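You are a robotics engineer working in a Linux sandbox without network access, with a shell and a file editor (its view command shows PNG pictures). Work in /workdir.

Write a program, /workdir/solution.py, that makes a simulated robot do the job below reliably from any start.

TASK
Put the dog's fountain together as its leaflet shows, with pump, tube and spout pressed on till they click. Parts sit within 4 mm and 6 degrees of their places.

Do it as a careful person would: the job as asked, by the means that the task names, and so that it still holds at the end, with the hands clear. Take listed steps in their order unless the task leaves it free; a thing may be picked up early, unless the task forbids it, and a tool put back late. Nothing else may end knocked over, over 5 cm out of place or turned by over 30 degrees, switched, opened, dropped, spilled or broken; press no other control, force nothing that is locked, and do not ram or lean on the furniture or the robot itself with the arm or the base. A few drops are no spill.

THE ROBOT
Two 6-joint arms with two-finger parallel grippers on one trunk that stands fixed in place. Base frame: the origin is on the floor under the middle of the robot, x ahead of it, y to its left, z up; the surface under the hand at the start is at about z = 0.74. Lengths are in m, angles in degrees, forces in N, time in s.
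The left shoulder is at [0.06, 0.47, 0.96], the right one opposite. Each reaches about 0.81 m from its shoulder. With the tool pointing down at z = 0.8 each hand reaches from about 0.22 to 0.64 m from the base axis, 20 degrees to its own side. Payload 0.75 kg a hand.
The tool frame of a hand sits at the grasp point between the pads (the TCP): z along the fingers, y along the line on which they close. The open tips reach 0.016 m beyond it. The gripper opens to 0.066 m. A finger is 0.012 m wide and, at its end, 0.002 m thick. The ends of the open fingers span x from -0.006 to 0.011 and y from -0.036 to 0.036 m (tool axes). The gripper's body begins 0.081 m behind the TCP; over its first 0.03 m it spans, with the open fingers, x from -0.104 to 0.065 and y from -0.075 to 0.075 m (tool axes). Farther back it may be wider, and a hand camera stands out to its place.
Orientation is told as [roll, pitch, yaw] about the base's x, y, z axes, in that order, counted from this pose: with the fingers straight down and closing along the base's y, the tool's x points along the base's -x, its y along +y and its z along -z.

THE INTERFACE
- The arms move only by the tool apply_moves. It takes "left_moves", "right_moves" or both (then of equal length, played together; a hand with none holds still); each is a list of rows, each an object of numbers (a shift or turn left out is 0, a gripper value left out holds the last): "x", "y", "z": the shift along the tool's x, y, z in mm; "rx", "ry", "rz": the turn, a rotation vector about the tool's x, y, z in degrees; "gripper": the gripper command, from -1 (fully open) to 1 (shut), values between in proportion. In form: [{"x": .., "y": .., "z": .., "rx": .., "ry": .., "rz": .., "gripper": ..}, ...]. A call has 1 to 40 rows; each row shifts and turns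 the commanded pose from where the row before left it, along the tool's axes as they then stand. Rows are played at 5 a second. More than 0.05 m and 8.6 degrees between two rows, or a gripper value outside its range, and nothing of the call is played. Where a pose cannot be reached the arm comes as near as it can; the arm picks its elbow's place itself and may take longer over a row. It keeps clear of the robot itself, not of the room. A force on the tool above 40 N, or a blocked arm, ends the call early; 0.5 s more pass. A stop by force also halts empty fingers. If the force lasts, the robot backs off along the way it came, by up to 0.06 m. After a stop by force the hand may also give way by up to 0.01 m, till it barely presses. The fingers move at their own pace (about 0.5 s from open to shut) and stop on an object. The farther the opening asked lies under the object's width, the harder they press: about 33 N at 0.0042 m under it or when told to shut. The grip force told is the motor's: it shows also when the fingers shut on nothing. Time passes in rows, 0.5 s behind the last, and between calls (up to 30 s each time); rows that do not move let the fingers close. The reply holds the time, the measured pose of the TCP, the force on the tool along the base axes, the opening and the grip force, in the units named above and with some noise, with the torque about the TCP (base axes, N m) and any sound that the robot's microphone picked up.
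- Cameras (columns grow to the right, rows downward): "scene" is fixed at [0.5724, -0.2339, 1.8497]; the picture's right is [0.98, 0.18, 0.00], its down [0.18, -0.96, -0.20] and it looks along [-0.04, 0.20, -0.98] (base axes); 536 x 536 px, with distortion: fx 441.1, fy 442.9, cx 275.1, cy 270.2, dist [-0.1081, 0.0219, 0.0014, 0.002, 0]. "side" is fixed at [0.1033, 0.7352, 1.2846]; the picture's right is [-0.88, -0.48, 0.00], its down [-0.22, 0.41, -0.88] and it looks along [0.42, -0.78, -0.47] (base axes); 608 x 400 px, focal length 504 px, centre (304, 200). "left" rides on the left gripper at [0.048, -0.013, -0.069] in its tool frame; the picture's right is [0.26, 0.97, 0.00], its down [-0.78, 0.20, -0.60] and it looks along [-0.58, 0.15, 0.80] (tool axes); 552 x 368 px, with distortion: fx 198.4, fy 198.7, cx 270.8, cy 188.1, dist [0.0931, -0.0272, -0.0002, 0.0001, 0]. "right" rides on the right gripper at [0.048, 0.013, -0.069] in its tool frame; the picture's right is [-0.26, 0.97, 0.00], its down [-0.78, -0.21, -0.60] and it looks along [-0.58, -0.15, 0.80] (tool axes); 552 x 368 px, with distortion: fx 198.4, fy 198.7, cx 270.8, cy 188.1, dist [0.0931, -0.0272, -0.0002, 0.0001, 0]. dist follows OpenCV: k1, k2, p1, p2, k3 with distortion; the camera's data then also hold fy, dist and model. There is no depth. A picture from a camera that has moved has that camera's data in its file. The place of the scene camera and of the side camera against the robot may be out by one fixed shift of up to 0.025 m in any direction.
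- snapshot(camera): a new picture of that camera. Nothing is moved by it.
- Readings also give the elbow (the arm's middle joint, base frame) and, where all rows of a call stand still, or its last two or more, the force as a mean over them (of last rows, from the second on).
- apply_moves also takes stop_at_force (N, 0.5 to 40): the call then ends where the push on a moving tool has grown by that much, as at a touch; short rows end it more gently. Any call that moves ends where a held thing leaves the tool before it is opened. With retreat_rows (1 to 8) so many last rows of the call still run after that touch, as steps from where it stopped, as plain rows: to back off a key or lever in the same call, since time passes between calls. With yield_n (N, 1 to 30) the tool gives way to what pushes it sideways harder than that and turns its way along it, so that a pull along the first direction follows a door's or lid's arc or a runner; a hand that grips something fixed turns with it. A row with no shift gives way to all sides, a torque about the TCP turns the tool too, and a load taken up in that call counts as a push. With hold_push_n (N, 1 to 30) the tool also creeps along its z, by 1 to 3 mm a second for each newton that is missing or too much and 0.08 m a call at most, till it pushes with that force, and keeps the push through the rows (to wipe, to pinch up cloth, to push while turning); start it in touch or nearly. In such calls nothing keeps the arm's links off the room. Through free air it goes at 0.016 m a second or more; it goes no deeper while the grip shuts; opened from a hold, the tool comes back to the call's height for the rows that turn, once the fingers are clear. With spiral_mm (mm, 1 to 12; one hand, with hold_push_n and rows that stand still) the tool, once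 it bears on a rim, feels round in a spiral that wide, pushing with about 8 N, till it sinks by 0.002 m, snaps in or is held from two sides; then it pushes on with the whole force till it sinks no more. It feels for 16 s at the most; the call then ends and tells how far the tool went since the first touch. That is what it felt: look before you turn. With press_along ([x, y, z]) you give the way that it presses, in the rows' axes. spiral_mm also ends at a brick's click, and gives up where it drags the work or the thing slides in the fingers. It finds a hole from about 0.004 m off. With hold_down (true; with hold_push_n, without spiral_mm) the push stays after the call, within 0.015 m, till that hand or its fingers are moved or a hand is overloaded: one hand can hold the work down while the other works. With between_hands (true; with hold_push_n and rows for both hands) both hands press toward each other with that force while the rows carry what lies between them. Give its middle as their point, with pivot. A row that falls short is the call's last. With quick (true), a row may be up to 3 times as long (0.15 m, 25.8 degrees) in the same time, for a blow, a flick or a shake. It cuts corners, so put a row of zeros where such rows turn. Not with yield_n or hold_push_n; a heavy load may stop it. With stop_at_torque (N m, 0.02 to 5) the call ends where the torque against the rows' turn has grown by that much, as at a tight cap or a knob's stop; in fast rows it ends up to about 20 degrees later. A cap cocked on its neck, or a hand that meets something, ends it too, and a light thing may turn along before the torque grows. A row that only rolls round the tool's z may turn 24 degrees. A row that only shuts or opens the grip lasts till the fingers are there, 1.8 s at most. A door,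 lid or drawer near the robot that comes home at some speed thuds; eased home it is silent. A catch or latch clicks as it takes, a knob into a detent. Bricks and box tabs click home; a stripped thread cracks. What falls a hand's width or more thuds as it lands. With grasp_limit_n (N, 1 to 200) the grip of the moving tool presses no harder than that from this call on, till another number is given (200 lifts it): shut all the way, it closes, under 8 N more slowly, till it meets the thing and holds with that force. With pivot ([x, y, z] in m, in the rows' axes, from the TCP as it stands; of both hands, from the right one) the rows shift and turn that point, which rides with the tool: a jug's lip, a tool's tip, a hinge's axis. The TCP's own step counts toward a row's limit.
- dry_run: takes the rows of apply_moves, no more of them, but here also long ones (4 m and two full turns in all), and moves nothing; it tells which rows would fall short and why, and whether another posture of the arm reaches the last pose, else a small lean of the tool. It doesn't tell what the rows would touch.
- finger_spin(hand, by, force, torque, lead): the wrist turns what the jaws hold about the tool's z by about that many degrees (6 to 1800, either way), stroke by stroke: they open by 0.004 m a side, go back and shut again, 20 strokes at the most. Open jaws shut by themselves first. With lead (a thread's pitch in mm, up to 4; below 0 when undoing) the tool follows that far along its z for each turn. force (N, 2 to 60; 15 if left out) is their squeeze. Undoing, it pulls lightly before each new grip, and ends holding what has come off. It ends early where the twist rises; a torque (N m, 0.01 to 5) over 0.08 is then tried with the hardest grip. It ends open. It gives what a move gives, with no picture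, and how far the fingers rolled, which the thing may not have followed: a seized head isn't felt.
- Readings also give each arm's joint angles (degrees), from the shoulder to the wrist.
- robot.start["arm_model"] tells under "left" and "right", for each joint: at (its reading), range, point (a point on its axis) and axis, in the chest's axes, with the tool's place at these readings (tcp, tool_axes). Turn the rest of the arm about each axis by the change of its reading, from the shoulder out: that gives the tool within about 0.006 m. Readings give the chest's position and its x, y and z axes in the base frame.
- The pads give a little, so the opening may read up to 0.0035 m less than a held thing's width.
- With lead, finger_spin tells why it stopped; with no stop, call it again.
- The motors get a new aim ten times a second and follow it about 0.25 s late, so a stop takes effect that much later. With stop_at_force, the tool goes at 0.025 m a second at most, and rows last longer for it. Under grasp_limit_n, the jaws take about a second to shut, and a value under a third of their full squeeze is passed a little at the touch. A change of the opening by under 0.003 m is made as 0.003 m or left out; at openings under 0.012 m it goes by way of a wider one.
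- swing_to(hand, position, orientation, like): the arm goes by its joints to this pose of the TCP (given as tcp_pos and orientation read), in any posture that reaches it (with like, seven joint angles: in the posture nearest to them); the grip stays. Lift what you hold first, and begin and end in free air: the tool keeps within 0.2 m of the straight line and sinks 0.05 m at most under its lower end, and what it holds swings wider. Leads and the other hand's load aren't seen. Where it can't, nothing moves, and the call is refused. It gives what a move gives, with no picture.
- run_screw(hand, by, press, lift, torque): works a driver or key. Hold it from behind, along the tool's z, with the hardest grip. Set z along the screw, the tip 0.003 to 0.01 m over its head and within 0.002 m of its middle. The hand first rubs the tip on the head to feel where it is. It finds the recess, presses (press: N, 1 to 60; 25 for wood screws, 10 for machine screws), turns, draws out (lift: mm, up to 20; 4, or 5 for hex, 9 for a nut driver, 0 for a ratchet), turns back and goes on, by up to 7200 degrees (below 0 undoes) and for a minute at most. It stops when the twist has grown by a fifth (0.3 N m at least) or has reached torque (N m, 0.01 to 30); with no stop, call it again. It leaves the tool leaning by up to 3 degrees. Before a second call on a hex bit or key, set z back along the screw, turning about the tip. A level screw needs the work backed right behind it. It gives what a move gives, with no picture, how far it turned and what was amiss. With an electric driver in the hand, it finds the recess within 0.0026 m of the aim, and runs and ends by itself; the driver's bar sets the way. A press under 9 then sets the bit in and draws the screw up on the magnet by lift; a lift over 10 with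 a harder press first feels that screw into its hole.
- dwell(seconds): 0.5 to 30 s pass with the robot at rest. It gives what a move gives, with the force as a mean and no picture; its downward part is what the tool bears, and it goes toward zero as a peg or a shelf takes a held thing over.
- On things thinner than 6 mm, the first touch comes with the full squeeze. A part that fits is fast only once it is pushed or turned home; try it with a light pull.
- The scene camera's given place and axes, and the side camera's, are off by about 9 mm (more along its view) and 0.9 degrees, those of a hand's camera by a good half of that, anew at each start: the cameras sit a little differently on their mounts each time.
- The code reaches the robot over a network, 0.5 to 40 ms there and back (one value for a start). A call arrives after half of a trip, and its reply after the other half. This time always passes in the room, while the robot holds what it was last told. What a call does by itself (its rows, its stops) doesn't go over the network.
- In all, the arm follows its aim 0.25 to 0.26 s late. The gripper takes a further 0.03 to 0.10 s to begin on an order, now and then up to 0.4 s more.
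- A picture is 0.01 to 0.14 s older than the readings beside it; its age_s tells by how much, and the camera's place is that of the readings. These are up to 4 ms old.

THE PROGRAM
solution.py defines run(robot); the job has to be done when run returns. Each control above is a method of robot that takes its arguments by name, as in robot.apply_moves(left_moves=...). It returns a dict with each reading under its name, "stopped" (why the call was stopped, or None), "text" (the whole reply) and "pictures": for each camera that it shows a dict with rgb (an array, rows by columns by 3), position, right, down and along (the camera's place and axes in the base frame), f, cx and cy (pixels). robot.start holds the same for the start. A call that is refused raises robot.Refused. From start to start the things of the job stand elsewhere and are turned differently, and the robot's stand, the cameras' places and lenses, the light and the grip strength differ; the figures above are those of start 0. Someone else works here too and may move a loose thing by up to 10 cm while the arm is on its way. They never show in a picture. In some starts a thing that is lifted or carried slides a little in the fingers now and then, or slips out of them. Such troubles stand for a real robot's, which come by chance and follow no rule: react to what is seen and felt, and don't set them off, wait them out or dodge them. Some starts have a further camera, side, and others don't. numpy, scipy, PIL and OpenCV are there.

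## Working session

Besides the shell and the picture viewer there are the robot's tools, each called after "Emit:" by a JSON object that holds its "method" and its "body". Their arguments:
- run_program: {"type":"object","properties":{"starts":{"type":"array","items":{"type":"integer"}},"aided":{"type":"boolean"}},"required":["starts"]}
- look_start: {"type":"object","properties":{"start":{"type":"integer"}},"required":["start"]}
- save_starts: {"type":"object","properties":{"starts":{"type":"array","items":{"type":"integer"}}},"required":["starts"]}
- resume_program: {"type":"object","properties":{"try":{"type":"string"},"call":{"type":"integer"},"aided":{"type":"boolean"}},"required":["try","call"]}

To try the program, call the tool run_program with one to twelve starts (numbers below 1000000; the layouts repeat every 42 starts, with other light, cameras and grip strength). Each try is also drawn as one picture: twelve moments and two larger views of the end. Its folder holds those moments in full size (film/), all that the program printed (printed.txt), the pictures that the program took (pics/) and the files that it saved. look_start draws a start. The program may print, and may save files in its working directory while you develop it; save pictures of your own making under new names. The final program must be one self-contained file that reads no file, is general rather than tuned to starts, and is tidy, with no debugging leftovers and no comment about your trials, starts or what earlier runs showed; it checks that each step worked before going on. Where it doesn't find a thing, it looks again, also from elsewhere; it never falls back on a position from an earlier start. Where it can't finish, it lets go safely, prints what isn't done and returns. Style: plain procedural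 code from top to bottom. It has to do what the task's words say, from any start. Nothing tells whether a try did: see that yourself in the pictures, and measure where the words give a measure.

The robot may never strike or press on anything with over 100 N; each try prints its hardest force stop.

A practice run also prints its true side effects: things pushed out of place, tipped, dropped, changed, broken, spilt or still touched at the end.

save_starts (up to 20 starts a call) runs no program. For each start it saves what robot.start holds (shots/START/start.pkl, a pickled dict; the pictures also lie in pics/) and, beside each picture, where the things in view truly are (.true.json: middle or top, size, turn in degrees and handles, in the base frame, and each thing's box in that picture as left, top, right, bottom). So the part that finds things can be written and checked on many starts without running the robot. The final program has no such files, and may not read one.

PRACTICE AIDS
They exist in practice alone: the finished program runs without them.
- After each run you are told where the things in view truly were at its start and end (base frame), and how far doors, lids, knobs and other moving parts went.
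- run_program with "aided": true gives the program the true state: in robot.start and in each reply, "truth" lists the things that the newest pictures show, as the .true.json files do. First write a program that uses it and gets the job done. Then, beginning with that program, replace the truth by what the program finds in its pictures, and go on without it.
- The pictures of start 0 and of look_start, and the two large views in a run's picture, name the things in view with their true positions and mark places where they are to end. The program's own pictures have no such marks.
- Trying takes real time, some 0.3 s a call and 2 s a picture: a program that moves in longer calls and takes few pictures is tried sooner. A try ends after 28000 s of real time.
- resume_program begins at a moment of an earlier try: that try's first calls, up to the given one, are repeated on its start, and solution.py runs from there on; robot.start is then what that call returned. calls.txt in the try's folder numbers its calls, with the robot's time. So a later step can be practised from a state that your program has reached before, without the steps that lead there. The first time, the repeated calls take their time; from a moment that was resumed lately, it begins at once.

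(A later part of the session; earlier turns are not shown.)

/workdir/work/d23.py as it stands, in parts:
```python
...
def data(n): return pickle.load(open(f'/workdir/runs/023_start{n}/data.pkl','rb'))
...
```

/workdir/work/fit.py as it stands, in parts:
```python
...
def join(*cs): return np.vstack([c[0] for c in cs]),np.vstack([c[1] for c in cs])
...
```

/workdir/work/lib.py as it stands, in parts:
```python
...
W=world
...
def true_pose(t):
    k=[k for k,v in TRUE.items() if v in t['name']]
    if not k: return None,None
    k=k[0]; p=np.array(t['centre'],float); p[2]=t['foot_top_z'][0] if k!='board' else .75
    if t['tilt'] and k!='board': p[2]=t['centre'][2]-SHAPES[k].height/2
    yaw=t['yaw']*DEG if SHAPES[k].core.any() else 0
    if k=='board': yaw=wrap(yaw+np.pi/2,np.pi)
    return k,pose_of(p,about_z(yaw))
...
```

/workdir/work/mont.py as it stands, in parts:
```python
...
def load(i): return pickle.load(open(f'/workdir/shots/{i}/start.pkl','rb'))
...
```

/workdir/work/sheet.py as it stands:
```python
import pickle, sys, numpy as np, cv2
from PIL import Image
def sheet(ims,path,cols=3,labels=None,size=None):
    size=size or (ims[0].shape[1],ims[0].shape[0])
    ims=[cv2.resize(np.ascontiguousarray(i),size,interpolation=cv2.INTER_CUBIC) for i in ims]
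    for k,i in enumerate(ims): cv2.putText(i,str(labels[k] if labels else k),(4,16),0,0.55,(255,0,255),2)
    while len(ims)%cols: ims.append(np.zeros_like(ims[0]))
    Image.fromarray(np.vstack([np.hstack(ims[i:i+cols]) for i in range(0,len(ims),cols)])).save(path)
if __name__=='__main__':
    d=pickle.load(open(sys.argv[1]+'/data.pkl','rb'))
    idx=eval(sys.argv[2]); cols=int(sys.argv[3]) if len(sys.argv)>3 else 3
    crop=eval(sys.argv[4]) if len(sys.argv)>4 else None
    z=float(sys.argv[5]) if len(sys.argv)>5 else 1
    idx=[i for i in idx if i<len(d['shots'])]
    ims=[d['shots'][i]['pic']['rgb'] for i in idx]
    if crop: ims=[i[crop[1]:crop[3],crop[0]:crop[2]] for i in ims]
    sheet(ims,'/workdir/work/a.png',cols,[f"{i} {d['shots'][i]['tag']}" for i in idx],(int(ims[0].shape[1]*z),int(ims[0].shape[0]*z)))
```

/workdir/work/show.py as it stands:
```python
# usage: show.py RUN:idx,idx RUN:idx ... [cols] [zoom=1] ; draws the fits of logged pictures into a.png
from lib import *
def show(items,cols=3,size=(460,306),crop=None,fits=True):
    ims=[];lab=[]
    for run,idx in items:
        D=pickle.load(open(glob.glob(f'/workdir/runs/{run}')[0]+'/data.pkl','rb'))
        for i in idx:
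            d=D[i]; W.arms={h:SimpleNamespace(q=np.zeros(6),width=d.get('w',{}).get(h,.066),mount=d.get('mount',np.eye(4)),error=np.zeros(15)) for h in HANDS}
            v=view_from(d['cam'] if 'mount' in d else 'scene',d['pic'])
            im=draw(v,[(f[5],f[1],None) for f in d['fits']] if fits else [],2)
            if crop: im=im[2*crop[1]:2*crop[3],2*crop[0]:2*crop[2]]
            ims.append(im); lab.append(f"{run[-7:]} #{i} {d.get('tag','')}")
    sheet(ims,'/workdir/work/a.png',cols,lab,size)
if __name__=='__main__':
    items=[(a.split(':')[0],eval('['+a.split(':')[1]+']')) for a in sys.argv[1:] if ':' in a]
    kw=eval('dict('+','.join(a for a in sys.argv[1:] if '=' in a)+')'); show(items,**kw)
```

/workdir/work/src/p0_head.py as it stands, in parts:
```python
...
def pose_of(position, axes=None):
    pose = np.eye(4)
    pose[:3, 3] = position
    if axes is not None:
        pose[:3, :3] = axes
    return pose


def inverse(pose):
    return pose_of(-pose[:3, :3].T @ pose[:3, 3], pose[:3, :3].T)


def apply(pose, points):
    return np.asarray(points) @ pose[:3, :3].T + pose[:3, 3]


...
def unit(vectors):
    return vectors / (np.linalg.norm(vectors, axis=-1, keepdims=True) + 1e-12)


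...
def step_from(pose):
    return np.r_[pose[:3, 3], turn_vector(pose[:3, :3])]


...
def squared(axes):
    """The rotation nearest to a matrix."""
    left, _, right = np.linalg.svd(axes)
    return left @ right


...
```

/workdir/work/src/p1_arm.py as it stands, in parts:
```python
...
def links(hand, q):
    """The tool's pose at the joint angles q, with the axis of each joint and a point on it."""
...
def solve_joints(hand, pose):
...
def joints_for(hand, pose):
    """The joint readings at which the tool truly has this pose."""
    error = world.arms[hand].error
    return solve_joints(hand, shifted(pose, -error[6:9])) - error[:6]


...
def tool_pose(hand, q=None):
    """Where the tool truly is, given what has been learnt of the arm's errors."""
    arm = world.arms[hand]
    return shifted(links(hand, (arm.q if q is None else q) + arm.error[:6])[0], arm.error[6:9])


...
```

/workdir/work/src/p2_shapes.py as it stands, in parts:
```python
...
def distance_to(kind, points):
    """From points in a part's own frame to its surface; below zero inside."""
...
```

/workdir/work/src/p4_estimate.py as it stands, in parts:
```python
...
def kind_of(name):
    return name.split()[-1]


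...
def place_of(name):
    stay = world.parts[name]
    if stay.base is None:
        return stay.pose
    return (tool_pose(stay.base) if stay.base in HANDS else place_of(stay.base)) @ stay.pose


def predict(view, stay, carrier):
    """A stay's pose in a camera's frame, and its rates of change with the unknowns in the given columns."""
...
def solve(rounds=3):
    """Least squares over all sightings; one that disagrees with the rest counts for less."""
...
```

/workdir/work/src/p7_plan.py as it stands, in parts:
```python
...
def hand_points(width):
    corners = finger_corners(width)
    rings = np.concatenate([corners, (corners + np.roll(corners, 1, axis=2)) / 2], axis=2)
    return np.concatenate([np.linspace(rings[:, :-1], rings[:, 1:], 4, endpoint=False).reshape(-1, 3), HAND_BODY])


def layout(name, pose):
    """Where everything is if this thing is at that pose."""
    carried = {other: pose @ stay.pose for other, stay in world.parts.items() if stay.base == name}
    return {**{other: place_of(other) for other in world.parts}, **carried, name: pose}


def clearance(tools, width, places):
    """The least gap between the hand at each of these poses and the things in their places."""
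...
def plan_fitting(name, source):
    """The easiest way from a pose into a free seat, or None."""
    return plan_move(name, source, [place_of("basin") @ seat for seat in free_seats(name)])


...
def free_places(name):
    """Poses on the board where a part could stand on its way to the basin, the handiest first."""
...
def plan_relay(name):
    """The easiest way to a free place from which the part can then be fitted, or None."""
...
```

View /workdir/work/a.png

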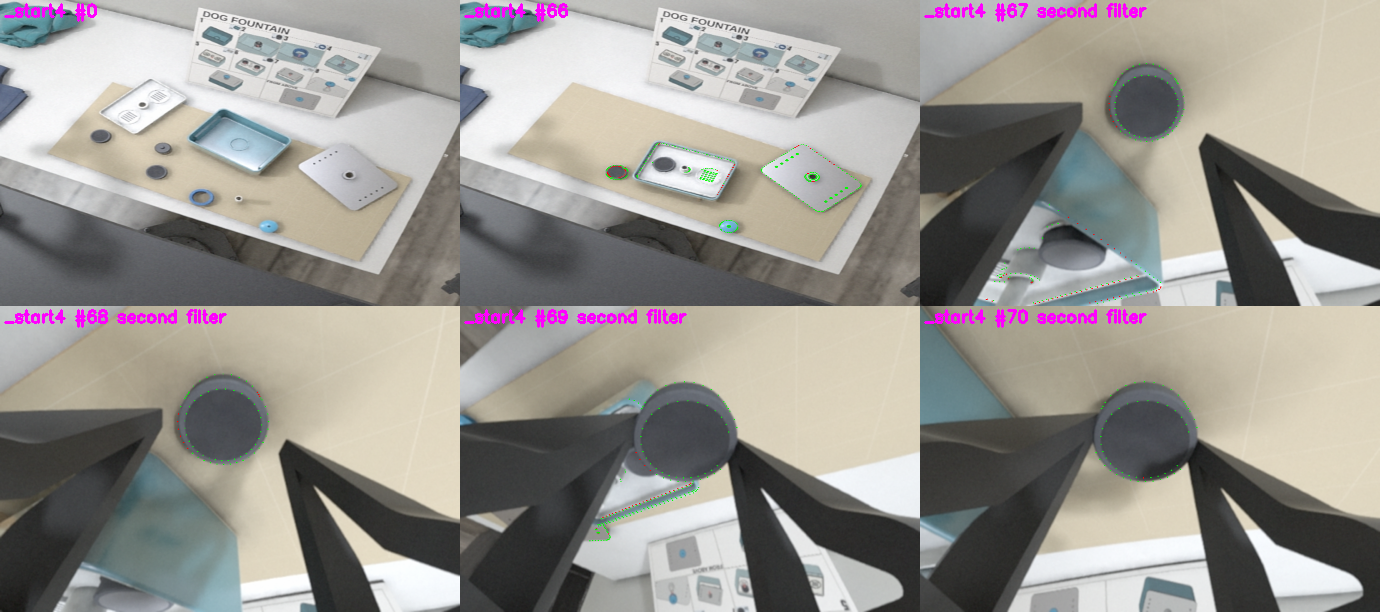

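```bash
cd /workdir/work; cat > t.py <<'EOF'
from lib import *
def lean_of(g): return np.arctan2(-g[2,0],-g[2,2])/DEG
def ck(r,n): vars(W).update(pickle.load(open(f'/workdir/runs/{r}/ck_{n}.pkl','rb')))
for n in (322,395,430):
    ck('031_start4',n); name='second filter'
    p=plan_fitting(name,place_of(name)); r=plan_relay(name)
    print(n,p and (p.hand,lean_of(p.grasp),p.cost),r and (r.hand,lean_of(r.grasp),r.cost,r.target[:2,3]*1000))
    print([ (s[:2,3]*1000).round().tolist() for s in free_places(name)])
    if n==322:
        T=place_of(name)@r.grasp; print('tube top in tool',apply(inverse(T),apply(place_of('tube'),[0,0,.076]))*1000, clearance(T[None],.066,layout(name,place_of(name))))
        q=joints_for('left',T)/DEG; print(q)
EOF
python3 t.py; sed -n 41,52p ../runs/031_start0/log.txt | cut -c1-170;  sed -n '/advance cap/,$p' ../runs/031_start8/log.txt | cut -c1-170 | head -40
```

```text
322 ('left', np.float64(29.999999999999996), np.float64(9.01318631316476)) ('left', np.float64(-0.0), np.float64(9.67075210275311), array([474., 168.]))
[[378.0, 168.0], [426.0, 168.0], [378.0, 216.0], [426.0, 216.0], [474.0, 168.0], [474.0, 216.0]]
tube top in tool [-149.9  -73.7  -90. ] [0.]
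[-46.3  50.5  77.   -0.2  54.3  -2.9]
395 ('left', np.float64(29.999999999999996), np.float64(8.196257812761223)) ('left', np.float64(-0.0), np.float64(9.343031733064342), array([538., 168.]))
[[474.0, 168.0], [506.0, 200.0], [442.0, 200.0], [538.0, 168.0], [410.0, 168.0], [474.0, 232.0]]
430 ('left', np.float64(29.999999999999996), np.float64(7.509586887540846)) ('left', np.float64(-0.0), np.float64(9.43783948891347), array([538., 232.]))
[[538.0, 168.0], [570.0, 200.0], [506.0, 200.0], [538.0, 232.0], [474.0, 168.0], [474.0, 232.0]]
 121     settle True [ 0.1 -0.5  0.2] yaw -0.0 ang 0.4 T[0.9 0.4] z34 t2
 126     look #28 r ok  ba pl ring:0.71/58/25[-1.6 -0.9  7.1] pu tr | off[-0.1 -0.5 18.1] t5.1 T[ 2.2 -0.1] z17 t16
 126 >> Trouble: the ring does not sit right.
 126 regroup [66.1, 66.1]
 129 advance ring t=175 cpu=18
 131   tap_ring right 4.6 T[ 2.2 -0.1] z17 t16
 136     settle True [-0.  -0.2 -0.1] yaw -0.1 ang 0.2
 146     sink [-0.4  0.4  1.4] F[-9.1 -9.9  1. ]
 149     look #30 r ok  ba ring:0.75/50/1[ 0.2 -0.1 -0.4] tr pl pu | off[ 1.1 -0.7 10.8] t2.6 T[-0.4  0.9] z11 t0
 149 advance tube t=199 cpu=19
 151   pick_up right tube lean 10 at [ 382.9 -125.9  750. ]
 154     look #32 r ok  ba pl ri pu ca tube:0.83/60/0[-0.6  0.1  0.4] T[ 380. -131.  788.] t0
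 398 advance cap t=491 cpu=40
 400   pick_up right cap lean 10 at [ 390.4 -164.1  750.1]
 404     look #77 r ok  pl cap:0.84/42/15[-0.  -2.6 -0.2] T[ 390. -168.  763.] t0
 406     look #78 r ok  pl cap:0.87/45/6[-0.1 -1.2  0.9] T[ 390. -168.  763.] t0
 414     look #79 r ok  cap:0.87/34/0[-0.3 -0.1  0.4] pl | in[-0.3 -0.5 19. ] t1.9 T[ 394. -163.  912.] t2
 414   pick_up w=40.3
 414   insert right cap d=0.587
 416     look #80 r ok  plat:0.76/111/6[-1.   0.4  1.1] cap:0.86/34/0[ 0.  -0.   0.1] tu | in[-0.3 -0.5 18.9] t0.5 T[-4.9  2.2] z161 t0 | off[ 1.5  0.1 68.2] t0.0 T[0. 0.
 418     look #81 r ok  pl cap:0.84/33/0[-0.1 -0.1  0.2] | in[-0.3 -0.5 18.9] t0.1 T[-4.   1.1] z120 t0
 419     settle True [-0.4 -0.1 -1. ] yaw 0.1 ang 0.3 T[-3.   1.1] z115 t1
 423     sink [ 0.9  1.5 10.5] F[ -9.  -13.7   6.5]
 425     look #82 r ok  pl cap:0.86/34/0[-0.1 -0.1  0.2] | in[-0.3 -0.5 18.9] t0.7 T[-2.   1.1] z125 t0
 432     settle True [-0.3 -0.  -0.6] yaw -0.1 ang 0.6 T[-1.  1.] z116 t0
 436     sink [ 1.   1.8 10.5] F[ 0.8  2.9 11.9]
 438     look #83 r ok  plat:0.79/111/36 cap:0.87/34/0[-0.1 -0.2  0.2] | in[-0.3 -0.4 18.9] t1.1 T[-1.9  3.1] z128 t0
 447     settle True [ 0.1 -0.5  1.5] yaw -0.3 ang 0.3 T[-2.9  2.1] z118 t1
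 451     sink [ 1.2  2.2 10.6] F[ -7.8 -12.8   6.5]
 453     look #84 r ok  pl cap:0.86/34/0[-0.1 -0.1  0.1] | in[-0.3 -0.4 18.9] t0.8 T[-3.   1.1] z127 t0
 458     settle True [ 0.2 -0.3 -0.1] yaw 0.1 ang 0.5 T[-3.   0.1] z116 t1
 462     sink [ 1.1  2.  10.4] F[ -6.5 -12.1   6.2]
 462 >> Trouble: the cap does not go in.
 462 regroup [65.8, 40.3]
 464 advance cap t=557 cpu=42
 466   insert right cap d=0.587
 468     look #86 r ok  plat:0.77/115/1[ 0.3 -0.2  0.3] cap:0.83/33/0[ 0.  0. -0.] | in[-0.3 -0.5 18.9] t0.2 T[-5.   1.2] z163 t1 | off[ 1.8 -0.9 69. ] t0.1 T[0. 0.] z68 
 470     look #87 r ok  pl cap:0.85/33/0[-0.1 -0.1  0.1] | in[-0.3 -0.4 18.9] t0.2 T[-4.   0.1] z120 t1
 476     settle True [-0.5 -0.2  1.3] yaw -0.1 ang 0.2 T[-3.   1.1] z118 t1
 483     sink [ 2.2  0.1 -0.3] F[ -8.4 -15.6   7.5]
 488       ** heard: snap
 488     press_home True [ 1.8 -1.5 -1.2] F[ 2.9  4.3 21.9] cmd 21
 492 >> The fountain is put together.
 492 end t=593 real=930 cpu=43
```

```bash
cd /workdir/work; cat > relerr.py <<'EOF'
# relerr.py RUNS : estimate minus truth of (held part - basin) at the looks over the basin, in the tool's level axes (x toward camera)
from lib import *
import collections
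A=collections.defaultdict(list)
for f in sorted(sum([glob.glob(f'/workdir/runs/{r}*/data.pkl') for r in sys.argv[1].split(',')],[])):
    D=pickle.load(open(f,'rb')); txt=''; seen=set()
    for i,d in enumerate(D):
        if 'places' not in d or not d['truth']: continue
        name=d['tag']
        if name not in d['places'] or name=='basin' or d['w'][d['cam']]>FITTINGS[kind_of(name)].width+.003: continue
        P=d['places'][name]; B=d['places']['basin']; c=apply(P,[0,0,SHAPES[kind_of(name)].height/2])
        if np.linalg.norm((c-B[:3,3])[:2])>.07 or name in seen: continue
        TB=[t for t in d['truth'] if 'basin' in t['name']]; T=[t for t in d['truth'] if true_pose(t)[0]==kind_of(name)]
        if not T or not TB: continue
        t=min(T,key=lambda t:np.linalg.norm(np.array(t['centre'])-c))
        e=(c-B[:3,3])-(np.array(t['centre'])-[*TB[0]['centre'][:2],.75])
        tool=d['eye']@inverse(d['mount']); x=unit(tool[:3,0]*[1,1,0]); y=np.cross(x,[0,0,1])
        e=np.array([e@x,e@y,e[2]])*1000; seen.add(name); A[kind_of(name)].append(e)
        txt+=f" {name[:2]}{d['cam'][0]}[{e[0]:.1f} {e[1]:.1f} {e[2]:.1f}]"
    if len(sys.argv)>2: print(f.split('/')[3],txt)
for k,v in A.items(): v=np.array(v); print(k,len(v),'mean',v.mean(0),'sd',v.std(0),'max',np.hypot(v[:,0],v[:,1]).max().round(1))
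EOF
python3 relerr.py 030,031 v; cat > t.py <<'EOF'
from lib import *
def ck(r,n): vars(W).update(pickle.load(open(f'/workdir/runs/{r}/ck_{n}.pkl','rb')))
ck('031_start4',322); name='second filter'; r=plan_relay(name); T=place_of(name)@r.grasp
for k,p in layout(name,place_of(name)).items(): print(k,(clearance(T[None],.066,{k:p})*1000).round(1),end=' ')
P=hand_points(.066); d=distance_to('basin',apply(inverse(place_of('basin'))@T,P)); print(P[np.argmin(d)]*1000)
EOF
python3 t.py
```

```text
030_start1  pur[1.1 0.4 -0.1] rir[-0.1 0.6 0.2] tur[-0.4 0.8 1.2] trl[-0.7 -0.6 -0.8] fil[-0.8 -0.1 0.1] sel[-0.6 -0.5 0.4] plr[-0.0 0.8 -0.6] car[0.0 -0.6 0.1]
030_start11  pul[-0.7 -0.2 1.4] ril[-1.1 0.6 -0.7] tul[-0.1 -0.2 0.9] trl[1.1 2.2 0.2] fil[-1.0 -0.5 0.8] sel[0.4 0.5 -0.2] plr[0.8 -0.8 0.7] car[1.0 -0.3 0.2]
030_start2  pur[-0.8 1.0 -0.6] rir[-0.6 0.9 -1.3] tur[-1.2 0.0 -1.2] trr[-0.7 -0.1 -1.6] fir[-0.5 0.1 -0.8] ser[-0.7 -0.4 -0.1] plr[-1.1 0.6 0.5] car[-0.3 -0.3 0.3]
030_start3  pul[-0.1 -0.1 1.0] ril[-1.5 0.0 -0.4]
030_start5  pul[0.1 1.0 -0.5] rir[0.1 -0.1 -0.5] tur[1.3 -0.6 0.0] trl[0.6 -0.9 -1.0] fil[0.9 -0.4 1.0] sel[-0.9 -1.1 0.5] plr[4.3 2.9 -1.2] car[0.2 1.1 -0.3]
030_start8  pul[-1.2 -0.7 -0.0]
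031_start0  pur[0.1 0.4 0.1] rir[-0.2 0.9 -0.3] tur[-0.2 0.6 -0.4] trl[0.6 -0.7 -0.9] fil[0.7 0.1 0.7] sel[-0.1 -0.7 0.0] plr[2.6 1.3 0.5] car[-0.8 0.2 0.2]
031_start3  pul[-0.5 0.1 0.5] ril[-0.6 0.7 0.6] tul[-0.2 0.6 -0.1] trl[0.6 1.2 0.3] fil[0.0 0.3 0.3] sel[0.0 -0.6 0.1] plr[1.6 0.1 0.3] cal[-0.7 -0.6 -0.2]
031_start4  pur[-0.4 -0.1 -0.8] rir[-0.2 -0.2 -0.4] tur[-1.4 -0.8 -1.0] trl[0.2 -0.5 0.0] fil[0.6 -1.0 1.4]
031_start8  pul[-0.8 0.4 -0.3] ril[0.3 0.1 0.8] tul[-1.2 0.2 -0.1] trl[1.8 0.6 -1.4] fil[-0.5 -0.0 -0.4] sel[0.3 0.1 0.4] plr[1.5 -2.8 1.1] car[0.4 -2.7 0.8]
pump 10 mean [-0.3  0.2  0.1] sd [0.6 0.5 0.7] max 1.4
ring 9 mean [-0.4  0.4 -0.2] sd [0.5 0.4 0.6] max 1.5
tube 8 mean [-0.4  0.1 -0.1] sd [0.8 0.5 0.8] max 1.7
tray 8 mean [ 0.4  0.2 -0.7] sd [0.8 1.  0.7] max 2.5
filter 15 mean [-0.2 -0.3  0.3] sd [0.6 0.5 0.6] max 1.4
plate 7 mean [1.4 0.3 0.2] sd [1.6 1.6 0.7] max 5.2
cap 7 mean [-0.  -0.5  0.2] sd [0.6 1.1 0.3] max 2.7
board [5.8] basin [8.5] tray [15.8] ring [15.8] cap [15.8] first filter [15.8] second filter [7.] pump [15.8] tube [15.8] peg [15.8] plate [15.8] [-22. -49. -50.]
```

```bash
cd /workdir/work; cat > t.py <<'EOF'
from lib import *
def ck(r,n): vars(W).update(pickle.load(open(f'/workdir/runs/{r}/ck_{n}.pkl','rb')))
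ck('031_start4',354)
P=pickle.load(open('/workdir/runs/031_start4/plays.pkl','rb'))
for p in P:
    if 330<=p['n']<=336 or 362<=p['n']<=378:
        h=p['h']; T=tool_pose(h,p['q1']); print(p['n'],p['by'],p['up'],apply(T,PINCH)*1000,(p['cs'][-1]-p['q1'])/DEG,p['F'],'gap',clearance(T[None],.066,{'basin':place_of('basin')})*1000)
EOF
python3 t.py; sed -n '/advance second/,/advance cap/p' ../runs/031_start8/log.txt | cut -c1-200
```

```text
330 nudge settle [382.  130.7 778.5] [ 0.  -1.3 -0.8 -0.   0.1 -0.4] [ 2.8 -2.3 -2.4] gap [13.1]
332 nudge sink [381.7 129.9 773. ] [ 0.1 -0.3 -0.7  0.1  0.  -0.3] [-2.2  3.1  3.4] gap [11.2]
333 nudge sink [382.5 129.6 772.4] [-0.   0.3 -0.9  0.2 -0.1 -1.2] [-3.1  5.1 12. ] gap [11.1]
334 nudge sink [382.3 129.8 771.3] [ 0.1  0.1 -0.7 -0.1 -0.3 -1.1] [-3.3  4.7 10.2] gap [11.3]
335 nudge sink [382.3 129.8 770.8] [ 0.1  0.6 -0.8  0.  -0.7 -1.3] [-9.  10.5 13.6] gap [11.]
336 follow glide [385.6 128.1 902.3] [ 0.1 -2.1 -0.8  0.   0.  -0.4] [ 0.9  0.3 -3.8] gap [153.9]
362 nudge sink [382.3 130.8 773.2] [ 0.  -0.5 -0.7 -0.1 -0.1 -0.5] [-3.1  2.4  1.3] gap [12.2]
363 nudge sink [382.  131.2 768.7] [-0.  -0.2 -0.7 -0.1 -0.3 -0.7] [-6.8  7.3  5.2] gap [11.1]
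364 nudge sink [381.9 131.4 768.1] [ 0.  -0.2 -0.7 -0.1 -0.4 -0.8] [-3.4  4.9  6.8] gap [11.2]
365 nudge sink [381.7 131.3 767.4] [ 0.   0.2 -0.8 -0.1 -0.7 -0.9] [-6.4  8.4 10.3] gap [11.4]
366 nudge sink [380.8 131.3 760.6] [ 0.1 -0.2 -0.7 -0.2 -0.7 -0.8] [-5.4  7.4  6.1] gap [10.9]
367 nudge settle [380.9 132.  763.1] [ 0.1 -2.1 -0.9 -0.3 -0.2 -0.5] [ 1.  -1.5 -5.7] gap [11.3]
368 nudge settle [381.2 131.9 763.2] [ 0.1 -1.3 -0.8 -0.2 -0.3 -0.9] [ 1.6 -0.7  0.5] gap [11.3]
369 nudge settle [381.2 131.9 763.2] [ 0.1 -1.3 -0.8 -0.3 -0.4 -0.9] [0.2 2.  0.8] gap [11.3]
370 nudge settle [381.3 131.9 763.3] [ 0.1 -1.3 -0.8 -0.3 -0.5 -0.9] [0.1 2.1 0.2] gap [11.]
371 nudge settle [381.1 131.9 763.3] [ 0.1 -1.3 -0.8 -0.1 -0.5 -1.1] [-0.7  2.6 -3. ] gap [11.]
372 nudge settle [381.1 131.8 763.3] [ 0.1 -1.3 -0.8 -0.2 -0.6 -1.1] [-2.   3.1 -1.3] gap [11.]
373 nudge settle [381.2 131.7 763.3] [ 0.1 -1.3 -0.9 -0.3 -0.5 -1. ] [-4.3  6.  -0.1] gap [11.]
374 nudge settle [381.1 131.5 763.1] [ 0.1 -1.3 -0.9 -0.2 -0.5 -1. ] [-1.   4.1  0.9] gap [11.]
375 nudge settle [381.3 131.4 763.1] [ 0.1 -1.2 -1.  -0.2 -0.4 -1. ] [ 2.  -2.1  0. ] gap [10.8]
377 follow glide [385.2 125.1 786.6] [ 0.3 -2.1 -0.9  0.1  0.1 -0.1] [-0.5  0.5 -4.7] gap [10.3]
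378 follow glide [389.8 121.4 910.4] [ 0.2 -1.9 -0.9  0.1  0.1 -0.4] [ 0.2 -1.3 -4.1] gap [161.9]
 311 advance second filter t=397 cpu=34
 314   pick_up left second filter lean 5 at [434.8 199.8 750. ]
 318     look #61 l ok  seco:0.93/74/5[-0.5  0.1 -2.1] T[-55.1  -1.1] z50 t0 T[435. 195. 757.] t0
 320     look #62 l ok  seco:0.93/75/1[-0.1 -0.6  0. ] T[-55.1  -1.1] z50 t0 T[435. 195. 757.] t0
 329     look #63 l ok  seco:0.92/59/0[ 0.2 -0.1 -0.2] tr | in[-0.3  0.3 13.4] t1.5 T[-55.1  -1.1] z50 t0 T[440. 192. 903.] t1
 329   pick_up w=49.8
 329   insert left second filter d=0.536
 332     look #64 l ok  tray:0.86/79/2[ 0.1  0.1 -1.3] ba seco:0.89/58/0[ 0.1 -0.1 -0.1] tu ca | in[-0.3  0.3 13.4] t0.1 T[-55.1  -1.1] z50 t0 T[55.   0.1] z108 t0 | off[-0.2 -0.2 45.3] t0.3 T[-0. -1.
 334     look #65 l ok  tr ba seco:0.69/43/0[ 0.  0. -0.] tu ca | in[-0.3  0.3 13.4] t0.1 T[-55.1  -1.1] z50 t0 T[55.   0.1] z63 t0
 335     settle True [ 0.1 -0.  -1.4] yaw 0.0 ang 0.2 T[-55.1  -1.1] z50 t0 T[56. -1.] z57 t0
 339     sink [ 0.8 -0.8 -0.3] F[-8.1 10.7  9.2]
 343     look #66 l ok  tr ba seco:0.74/60/1[-0.  -0.1  0. ] tu ca | off[56.1 -2.1 51.3] t0.3 T[-56.1  -1. ] z50 t0 T[56. -2.] z50 t0
 343 advance plate t=433 cpu=37
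 348   look #68 r ok  tray:0.79/116/2[-0.1  0.3  0.2] ba fi se tu | off[-0.1 -0.3 45.3] t0.2 T[0. 0.] z46 t0 y-1
 348   pick_up right plate lean 5 at [ 533.4 -319.6  749.6]
 352     look #69 r ok  plat:0.78/135/17[-0.3 -1.3 -0.9] T[ 531. -323.  762.] t0
 354     look #70 r ok  plat:0.69/114/4[-0.4 -0.4 -0.1] T[ 531. -323.  762.] t0
 367     look #71 r ok  plat:0.57/82/1[0.  0.  0.1] | in[-0.2  0.7 21.8] t1.7 T[ 528. -325.  903.] t1
 367   pick_up w=29.3
 367   insert right plate d=0.587
 370     look #72 r ok  plat:0.66/92/1[ 0.3 -0.   0.1] | in[ 0.1  0.6 21.7] t0.9 T[-3.   0.1] z127 t1 y1
 372     look #73 r ok  plat:0.70/97/0[ 0.1 -0.   0.1] | in[ 0.2  0.6 21.7] t0.7 T[-2.   1.1] z112 t1 y1
 375     settle True [-0.3  0.2 -1.1] yaw -0.1 ang 0.4 T[-1.9  3.1] z114 t0 y0
 379     sink [ 0.6  0.8 38.1] F[ -8.4 -14.8   8.5]
 381     look #74 r ok  plat:0.68/94/5[ 0.1 -0.6  0. ] | in[ 0.2  0.6 21.7] t0.6 T[-2.   1.1] z112 t3 y1
 383     settle True [ 0.2 -0.  -0.7] yaw 0.1 ang 0.3 T[-0.9  3. ] z112 t2 y1
 389     settle True [-0.  -1.  -0.4] yaw 0.2 ang 0.3 T[-0.9  2. ] z77 t1 y1
 394     sink [ 0.5 -1.4  0.7] F[-10.  -16.2  10.5]
 398     look #75 r ok  plat:0.79/131/2[ 0.  -0.1  0.3] | off[ 1.8 -1.  70.3] t0.3 T[0. 0.] z68 t0 y0
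 398 advance cap t=491 cpu=40
```

```bash
cd /workdir/work; cat > t.py <<'EOF'
from lib import *
def ck(r,n): vars(W).update(pickle.load(open(f'/workdir/runs/{r}/ck_{n}.pkl','rb')))
np.set_printoptions(precision=2)
for r in ['031_start8','031_start0','031_start3','031_start4','030_start5','030_start11','030_start1','030_start2']:
    n=max(int(f.split('_')[-1][:-4]) for f in glob.glob(f'/workdir/runs/{r}/ck_*')); ck(r,n)
    P=pickle.load(open(f'/workdir/runs/{r}/plays.pkl','rb'))
    # direction of last motion per joint
    last={h:np.zeros(6) for h in HANDS}; tab=[]
    for p in P:
        cs=np.vstack([p['c0'],p['cs']]); 
        for d in np.diff(cs,axis=0): last[p['h']]=np.where(abs(d)>.3*DEG,np.sign(d),last[p['h']])
        tab.append((p['h'],p['q1'],last[p['h']].copy(),p['load'],p['n']))
    N=len(W.spread); errors=[W.arms[h].error for h in HANDS]+[W.scene_error]
    w=np.concatenate([ARM_DOUBT,ARM_DOUBT,SCENE_DOUBT]+[s.deviation for s in W.stays]+[np.full(12,.5*DEG)])**-2
    x0=np.concatenate(errors+[step_from(inverse(s.guess)@s.pose) for s in W.stays]+[np.zeros(12)])
    H=np.diag(w); g=-w*x0; chi=0; big=[]
    for s in W.sightings:
        pose,R,c=predict(s.view,s.stay,s.carrier); m=step_from(inverse(pose)@s.pose); h=s.view.camera
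        if h in HANDS:
            t=min((t for t in tab if t[0]==h),key=lambda t:abs(t[1]-s.view.q).sum())
            R=np.hstack([R,R[:,:6]*t[2]]); c=np.r_[c,N+6*HANDS.index(h)+np.arange(6)]
            if m@s.information@m>12: big.append(f"{t[4]}{h[0]}{s.stay.name[:2] if s.stay else 'F'}:{m@s.information@m:.0f}")
        H[np.ix_(c,c)]+=R.T@s.information@R; g[c]+=R.T@s.information@m; chi+=m@s.information@m
    x=np.linalg.solve(H,g); sd=np.sqrt(np.diag(np.linalg.inv(H)))
    print(r,len(W.sightings),f'chi {chi:.0f} gain {g@x:.0f}',x[N:]/DEG,' '.join(big))
print(sd[N:]/DEG)
EOF
python3 t.py
```

```text
031_start8 230 chi 2203 gain 756 [-0.06 -0.02 -0.08  0.02 -0.05 -0.03 -0.08 -0.01 -0.09 -0.04  0.05 -0.05] 5ltr:87 11lpl:20 14rpl:42 16rpl:24 18rpl:25 24rpl:36 24rba:14 24rca:13 27ltr:211 27lba:62 27lse:125 27lri:42 27lpu:71 40lri:48 40lca:24 66lba:72 66ltr:23 66lca:16 70lse:17 120lba:17 129lba:17 145ltr:25 168lri:17 168lpl:130 188lpl:29 188lca:16 208lba:29 208lri:15 208lse:28 208ltu:29 224lse:12 236ltr:96 246ltr:21 309ltr:16 309lpl:16 316lse:16 330lca:30 379rpl:20 402rca:24 414rpl:33 423rpl:21
031_start0 237 chi 286 gain 20 [-0.01 -0.01 -0.   -0.03 -0.01 -0.01  0.    0.01  0.    0.    0.02  0.02] 
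031_start3 216 chi 765 gain 144 [-0.03 -0.01 -0.02 -0.05 -0.   -0.03 -0.   -0.01 -0.05  0.04  0.   -0.05] 11ltr:27 117lpl:16 149lba:13 149ltu:65 211lba:23 211ltr:26 211lri:31 211lpl:15 211lse:22 211lca:14 211ltu:24 359lpl:49 392rba:15
031_start4 235 chi 293 gain 15 [ 0.    0.   -0.   -0.02  0.   -0.05  0.01  0.    0.01 -0.01  0.01  0.  ] 109rba:19
030_start5 226 chi 523 gain 39 [ 0.01  0.01  0.    0.    0.02  0.02 -0.   -0.    0.   -0.01  0.    0.  ] 89lpu:20 192ltr:118 308lfi:29
030_start11 208 chi 732 gain 110 [-0.02  0.   -0.03  0.05 -0.02  0.01 -0.05 -0.02 -0.02 -0.22 -0.09 -0.17] 5ltr:39 24ltr:14 53lba:21 68lba:31 81lpu:21 125lpl:12 142lri:14 193lba:44 193ltr:56 193lri:62 193lpl:14 193ltu:43 206ltr:26
030_start1 212 chi 323 gain 23 [ 0.   -0.    0.   -0.03 -0.   -0.03  0.02  0.01  0.   -0.01  0.   -0.01] 99rba:22 346lpl:18
030_start2 231 chi 646 gain 58 [-0.   -0.   -0.01 -0.01 -0.01  0.02 -0.01 -0.02 -0.02 -0.01 -0.03 -0.  ] 5ltr:18 16rtr:24 218rba:16 407rtr:47 407rba:48 407rpl:26 407rfi:22
[0.01 0.01 0.02 0.03 0.04 0.04 0.   0.01 0.01 0.01 0.01 0.02]
```

```bash
cd /workdir/work; cat > t.py <<'EOF'
from lib import *
def ck(r,n): vars(W).update(pickle.load(open(f'/workdir/runs/{r}/ck_{n}.pkl','rb')))
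np.set_printoptions(precision=2)
for r in ['031_start8','031_start0','031_start3','030_start11','030_start2']:
    n=max(int(f.split('_')[-1][:-4]) for f in glob.glob(f'/workdir/runs/{r}/ck_*')); ck(r,n)
    D=pickle.load(open(f'/workdir/runs/{r}/data.pkl','rb')); E=[]; ages=[]
    for d in D:
        if 'q' not in d: continue
        h=d['cam']; p=d['pic']; G=pose_of(p['position'],squared(np.array([p['right'],p['down'],p['along']]).T))
        q=solve_joints(h,G@inverse(W.arms[h].mount)); E.append((q-d['q'][h])/DEG); ages.append(p.get('age_s',-1))
        if r=='031_start8' and d['n'] in (6,12,15,28,67,169,237,380,403,415,424): print(d['n'],E[-1],ages[-1])
    E=np.array(E); print(r,'sd',E.std(0),'max',abs(E).max(0),'age',np.min(ages),np.max(ages))
print(p.keys())
EOF
python3 t.py
```

```text
031_start8 sd [0.05 0.09 0.16 0.05 0.1  0.07] max [0.11 0.39 0.75 0.16 0.39 0.17] age 0.103 0.137
031_start0 sd [0.03 0.08 0.15 0.05 0.09 0.06] max [0.09 0.31 0.64 0.17 0.39 0.13] age 0.018 0.05
031_start3 sd [0.03 0.09 0.16 0.04 0.09 0.06] max [0.09 0.29 0.55 0.14 0.28 0.18] age 0.096 0.132
030_start11 sd [0.03 0.07 0.14 0.05 0.09 0.08] max [0.1  0.21 0.47 0.14 0.25 0.17] age 0.063 0.1
030_start2 sd [0.03 0.09 0.18 0.05 0.12 0.06] max [0.07 0.45 0.88 0.15 0.53 0.24] age 0.071 0.105
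dict_keys(['position', 'right', 'down', 'along', 'f', 'cx', 'cy', 'fy', 'dist', 'model', 'age_s', 'rgb'])
```

```bash
cd /workdir/work; cat > t.py <<'EOF'
from lib import *
def ck(r,n): vars(W).update(pickle.load(open(f'/workdir/runs/{r}/ck_{n}.pkl','rb')))
np.set_printoptions(precision=2)
for r in ['031_start8','031_start0']:
    n=max(int(f.split('_')[-1][:-4]) for f in glob.glob(f'/workdir/runs/{r}/ck_*')); ck(r,n)
    D=pickle.load(open(f'/workdir/runs/{r}/data.pkl','rb')); P=pickle.load(open(f'/workdir/runs/{r}/plays.pkl','rb'))
    for h in HANDS:
      E=[]
      for d in D:
        if 'q' not in d or d['cam']!=h: continue
        p=d['pic']; G=pose_of(p['position'],squared(np.array([p['right'],p['down'],p['along']]).T))
        e=step_from(inverse(links(h,d['q'][h])[0]@W.arms[h].mount)@G)/np.repeat([MM,DEG],3); E.append(e)
        if r=='031_start8' and d['n'] in (6,12,15,28,67,169,237,348,380,403,415,424): 
            pl=[x for x in P if x['h']==h and x['n']<d['n']][-1]; print(d['n'],e,pl['by'],pl['up'],(pl['cs'][-1]-(pl['cs'][-2] if len(pl['cs'])>1 else pl['c0']))/DEG)
      E=np.array(E); print(r,h,'mean',E.mean(0),'sd',E.std(0),'max',abs(E-E.mean(0)).max(0))
print({k:v for k,v in p.items() if k!='rgb'})
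EOF
python3 t.py
```

```text
031_start8 left mean [-0.26  0.4   0.27 -0.04  0.01  0.03] sd [0.24 0.16 0.17 0.04 0.03 0.03] max [0.58 0.41 0.49 0.11 0.08 0.07]
348 [ 0.82  0.4   0.24 -0.    0.11  0.08] follow travel [ 4.6   3.83 -6.55  0.08  2.41 -0.8 ]
031_start8 right mean [0.51 0.36 0.29 0.02 0.07 0.05] sd [0.39 0.19 0.21 0.03 0.03 0.03] max [0.86 0.46 0.59 0.07 0.07 0.06]
031_start0 left mean [ 0.18 -0.01 -0.16 -0.02  0.02 -0.05] sd [0.18 0.2  0.24 0.03 0.04 0.04] max [0.29 0.6  0.54 0.06 0.08 0.08]
031_start0 right mean [-0.04 -0.38  0.08 -0.02 -0.02 -0.08] sd [0.2  0.2  0.19 0.04 0.03 0.03] max [0.43 0.57 0.45 0.11 0.08 0.07]
{'position': array([ 0.38, -0.05,  0.96]), 'right': array([-0.61,  0.79, -0.01]), 'down': array([0.57, 0.45, 0.69]), 'along': array([ 0.54,  0.42, -0.73]), 'f': 198.4, 'cx': 270.8, 'cy': 188.1, 'fy': 198.7, 'dist': array([ 0.09, -0.03, -0.  ,  0.  ,  0.  ]), 'model': 'radial', 'age_s': 0.033}
```

```bash
cd /workdir/work; awk '$1>=215 && $1<=262' ../runs/031_start0/log.txt | cut -c1-180; sed -n '/advance plate/,/advance cap/p' ../runs/031_start0/log.txt | cut -c1-180; python3 show.py 031_start0:70,71,72,73,74,75 cols=3
```

```text
 218     look #40 r ok  basi:0.86/39/1[1.9 0.6 0.1] ri tr se tu T[417.  -6. 787.] t0
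 218   shift_basin missed by [7.6 4.1]
 218 advance tray t=277 cpu=23
 223   look #42 l ok  basi:0.91/112/3[0.5 0.2 0.1] ri pl pu tu ca T[417.  -6. 787.] t0
 223   pick_up left tray lean 15 at [607.2 208.2 749.6]
 227     look #43 l ok  tray:0.77/207/2[-0.4  0.3  0.4] T[607. 203. 762.] t0
 229     look #44 l ok  tray:0.75/164/2[-0.1  0.4  0.7] T[607. 203. 762.] t0
 235     !! stopped in row 4 (left hand): the held thing left the tool; the comman w 0.0 0.0347 t=302.2  T[606. 207. 762.] t0
 235 >> Trouble: the left arm stopped in row 4 (left hand): the held thing left the tool; the commanded pose is now the measured one.
 235 regroup [0.0, 34.7]
 239 advance tray t=306 cpu=25
 242   find tray scene 0.75 [605.9 212.9 750. ] t0 T[606. 207. 762.] t0
 244   look #46 l ok  tray:0.85/297/0[ 0.1 -0.1 -0.2] T[606. 207. 762.] t0
 246   look #47 l ok  basi:0.90/111/2[0.5 0.4 0.2] ri pl pu tu ca T[417.  -6. 787.] t0
 246   pick_up left tray lean 15 at [605.4 212.4 750. ]
 250     look #48 l ok  tray:0.75/195/0[0.1 0.1 0.1] T[606. 207. 762.] t0
 253     look #49 l ok  tray:0.75/175/0[-0.1  0.   0.3] T[606. 207. 762.] t0
 261     look #50 l ok  tray:0.80/145/0[-0.1 -0.   0.1] | in[-0.1 -0.1 20.5] t0.4 T[606. 206. 903.] t0
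 261   pick_up w=29.0
 261   insert left tray d=0.592
 362 advance plate t=444 cpu=36
 367   look #69 r ok  tray:0.90/106/1[-0.  -0.2 -0. ] ba se fi pl tu | off[ 0.3 -1.4 45.2] t0.1 T[0.6 2.2] z46 t0 y0
 367   pick_up right plate lean 5 at [ 612.1 -337.1  749.9]
 371     look #70 r ok  plat:0.74/108/2[-0.5 -0.3  0.7] T[ 609. -342.  762.] t0
 375     look #71 r ok  plat:0.79/111/1[-0.4  0.2  0.6] T[ 609. -342.  762.] t0
 381     look #72 r ok  plat:0.67/73/0[-0.1 -0.   0.2] | in[-0.1 -0.6 21.8] t0.7 T[ 608. -341.  900.] t1
 381   pick_up w=31.1
 381   insert right plate d=0.589
 384     look #73 r MISSING  | in[-0.1 -0.6 21.8] t0.1 T[1.2 2.9] z130 t1 y13
 386     look #74 r MISSING  | in[-0.1 -0.6 21.8] t0.2 T[-0.2  2.8] z115 t1 y13
 398     settle False [-0.2 -0.4 -1.2] yaw -0.0 ang 0.4 T[-1.5  1.3] z113 t1 y13
 402     sink [ 0.5  0.4 34.6] F[-5.6 -6.6  9. ]
 404     look #75 r ok  plat:0.64/71/10[ 0.  0. -0.] | in[-1.3  0.8 22.1] t1.5 T[0.5 3.6] z116 t1 y13
 409     settle True [ 0.  -0.2  0.1] yaw -0.3 ang 0.5 T[-1.5  1.3] z116 t0 y0
 415     settle True [-0.7 -0.1 -0.7] yaw 0.0 ang 0.1 T[-0.8  0.7] z79 t0 y0
 420     sink [0.2 0.5 0.2] F[-13.3 -18.9   5.8]
 424     look #76 r ok  plat:0.84/108/0[ 0.   0.  -0.1] tu | off[ 1.1 -0.2 68.2] t0.1 T[-1.4 -0.1] z68 t0 y0
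 424 advance cap t=512 cpu=40
```

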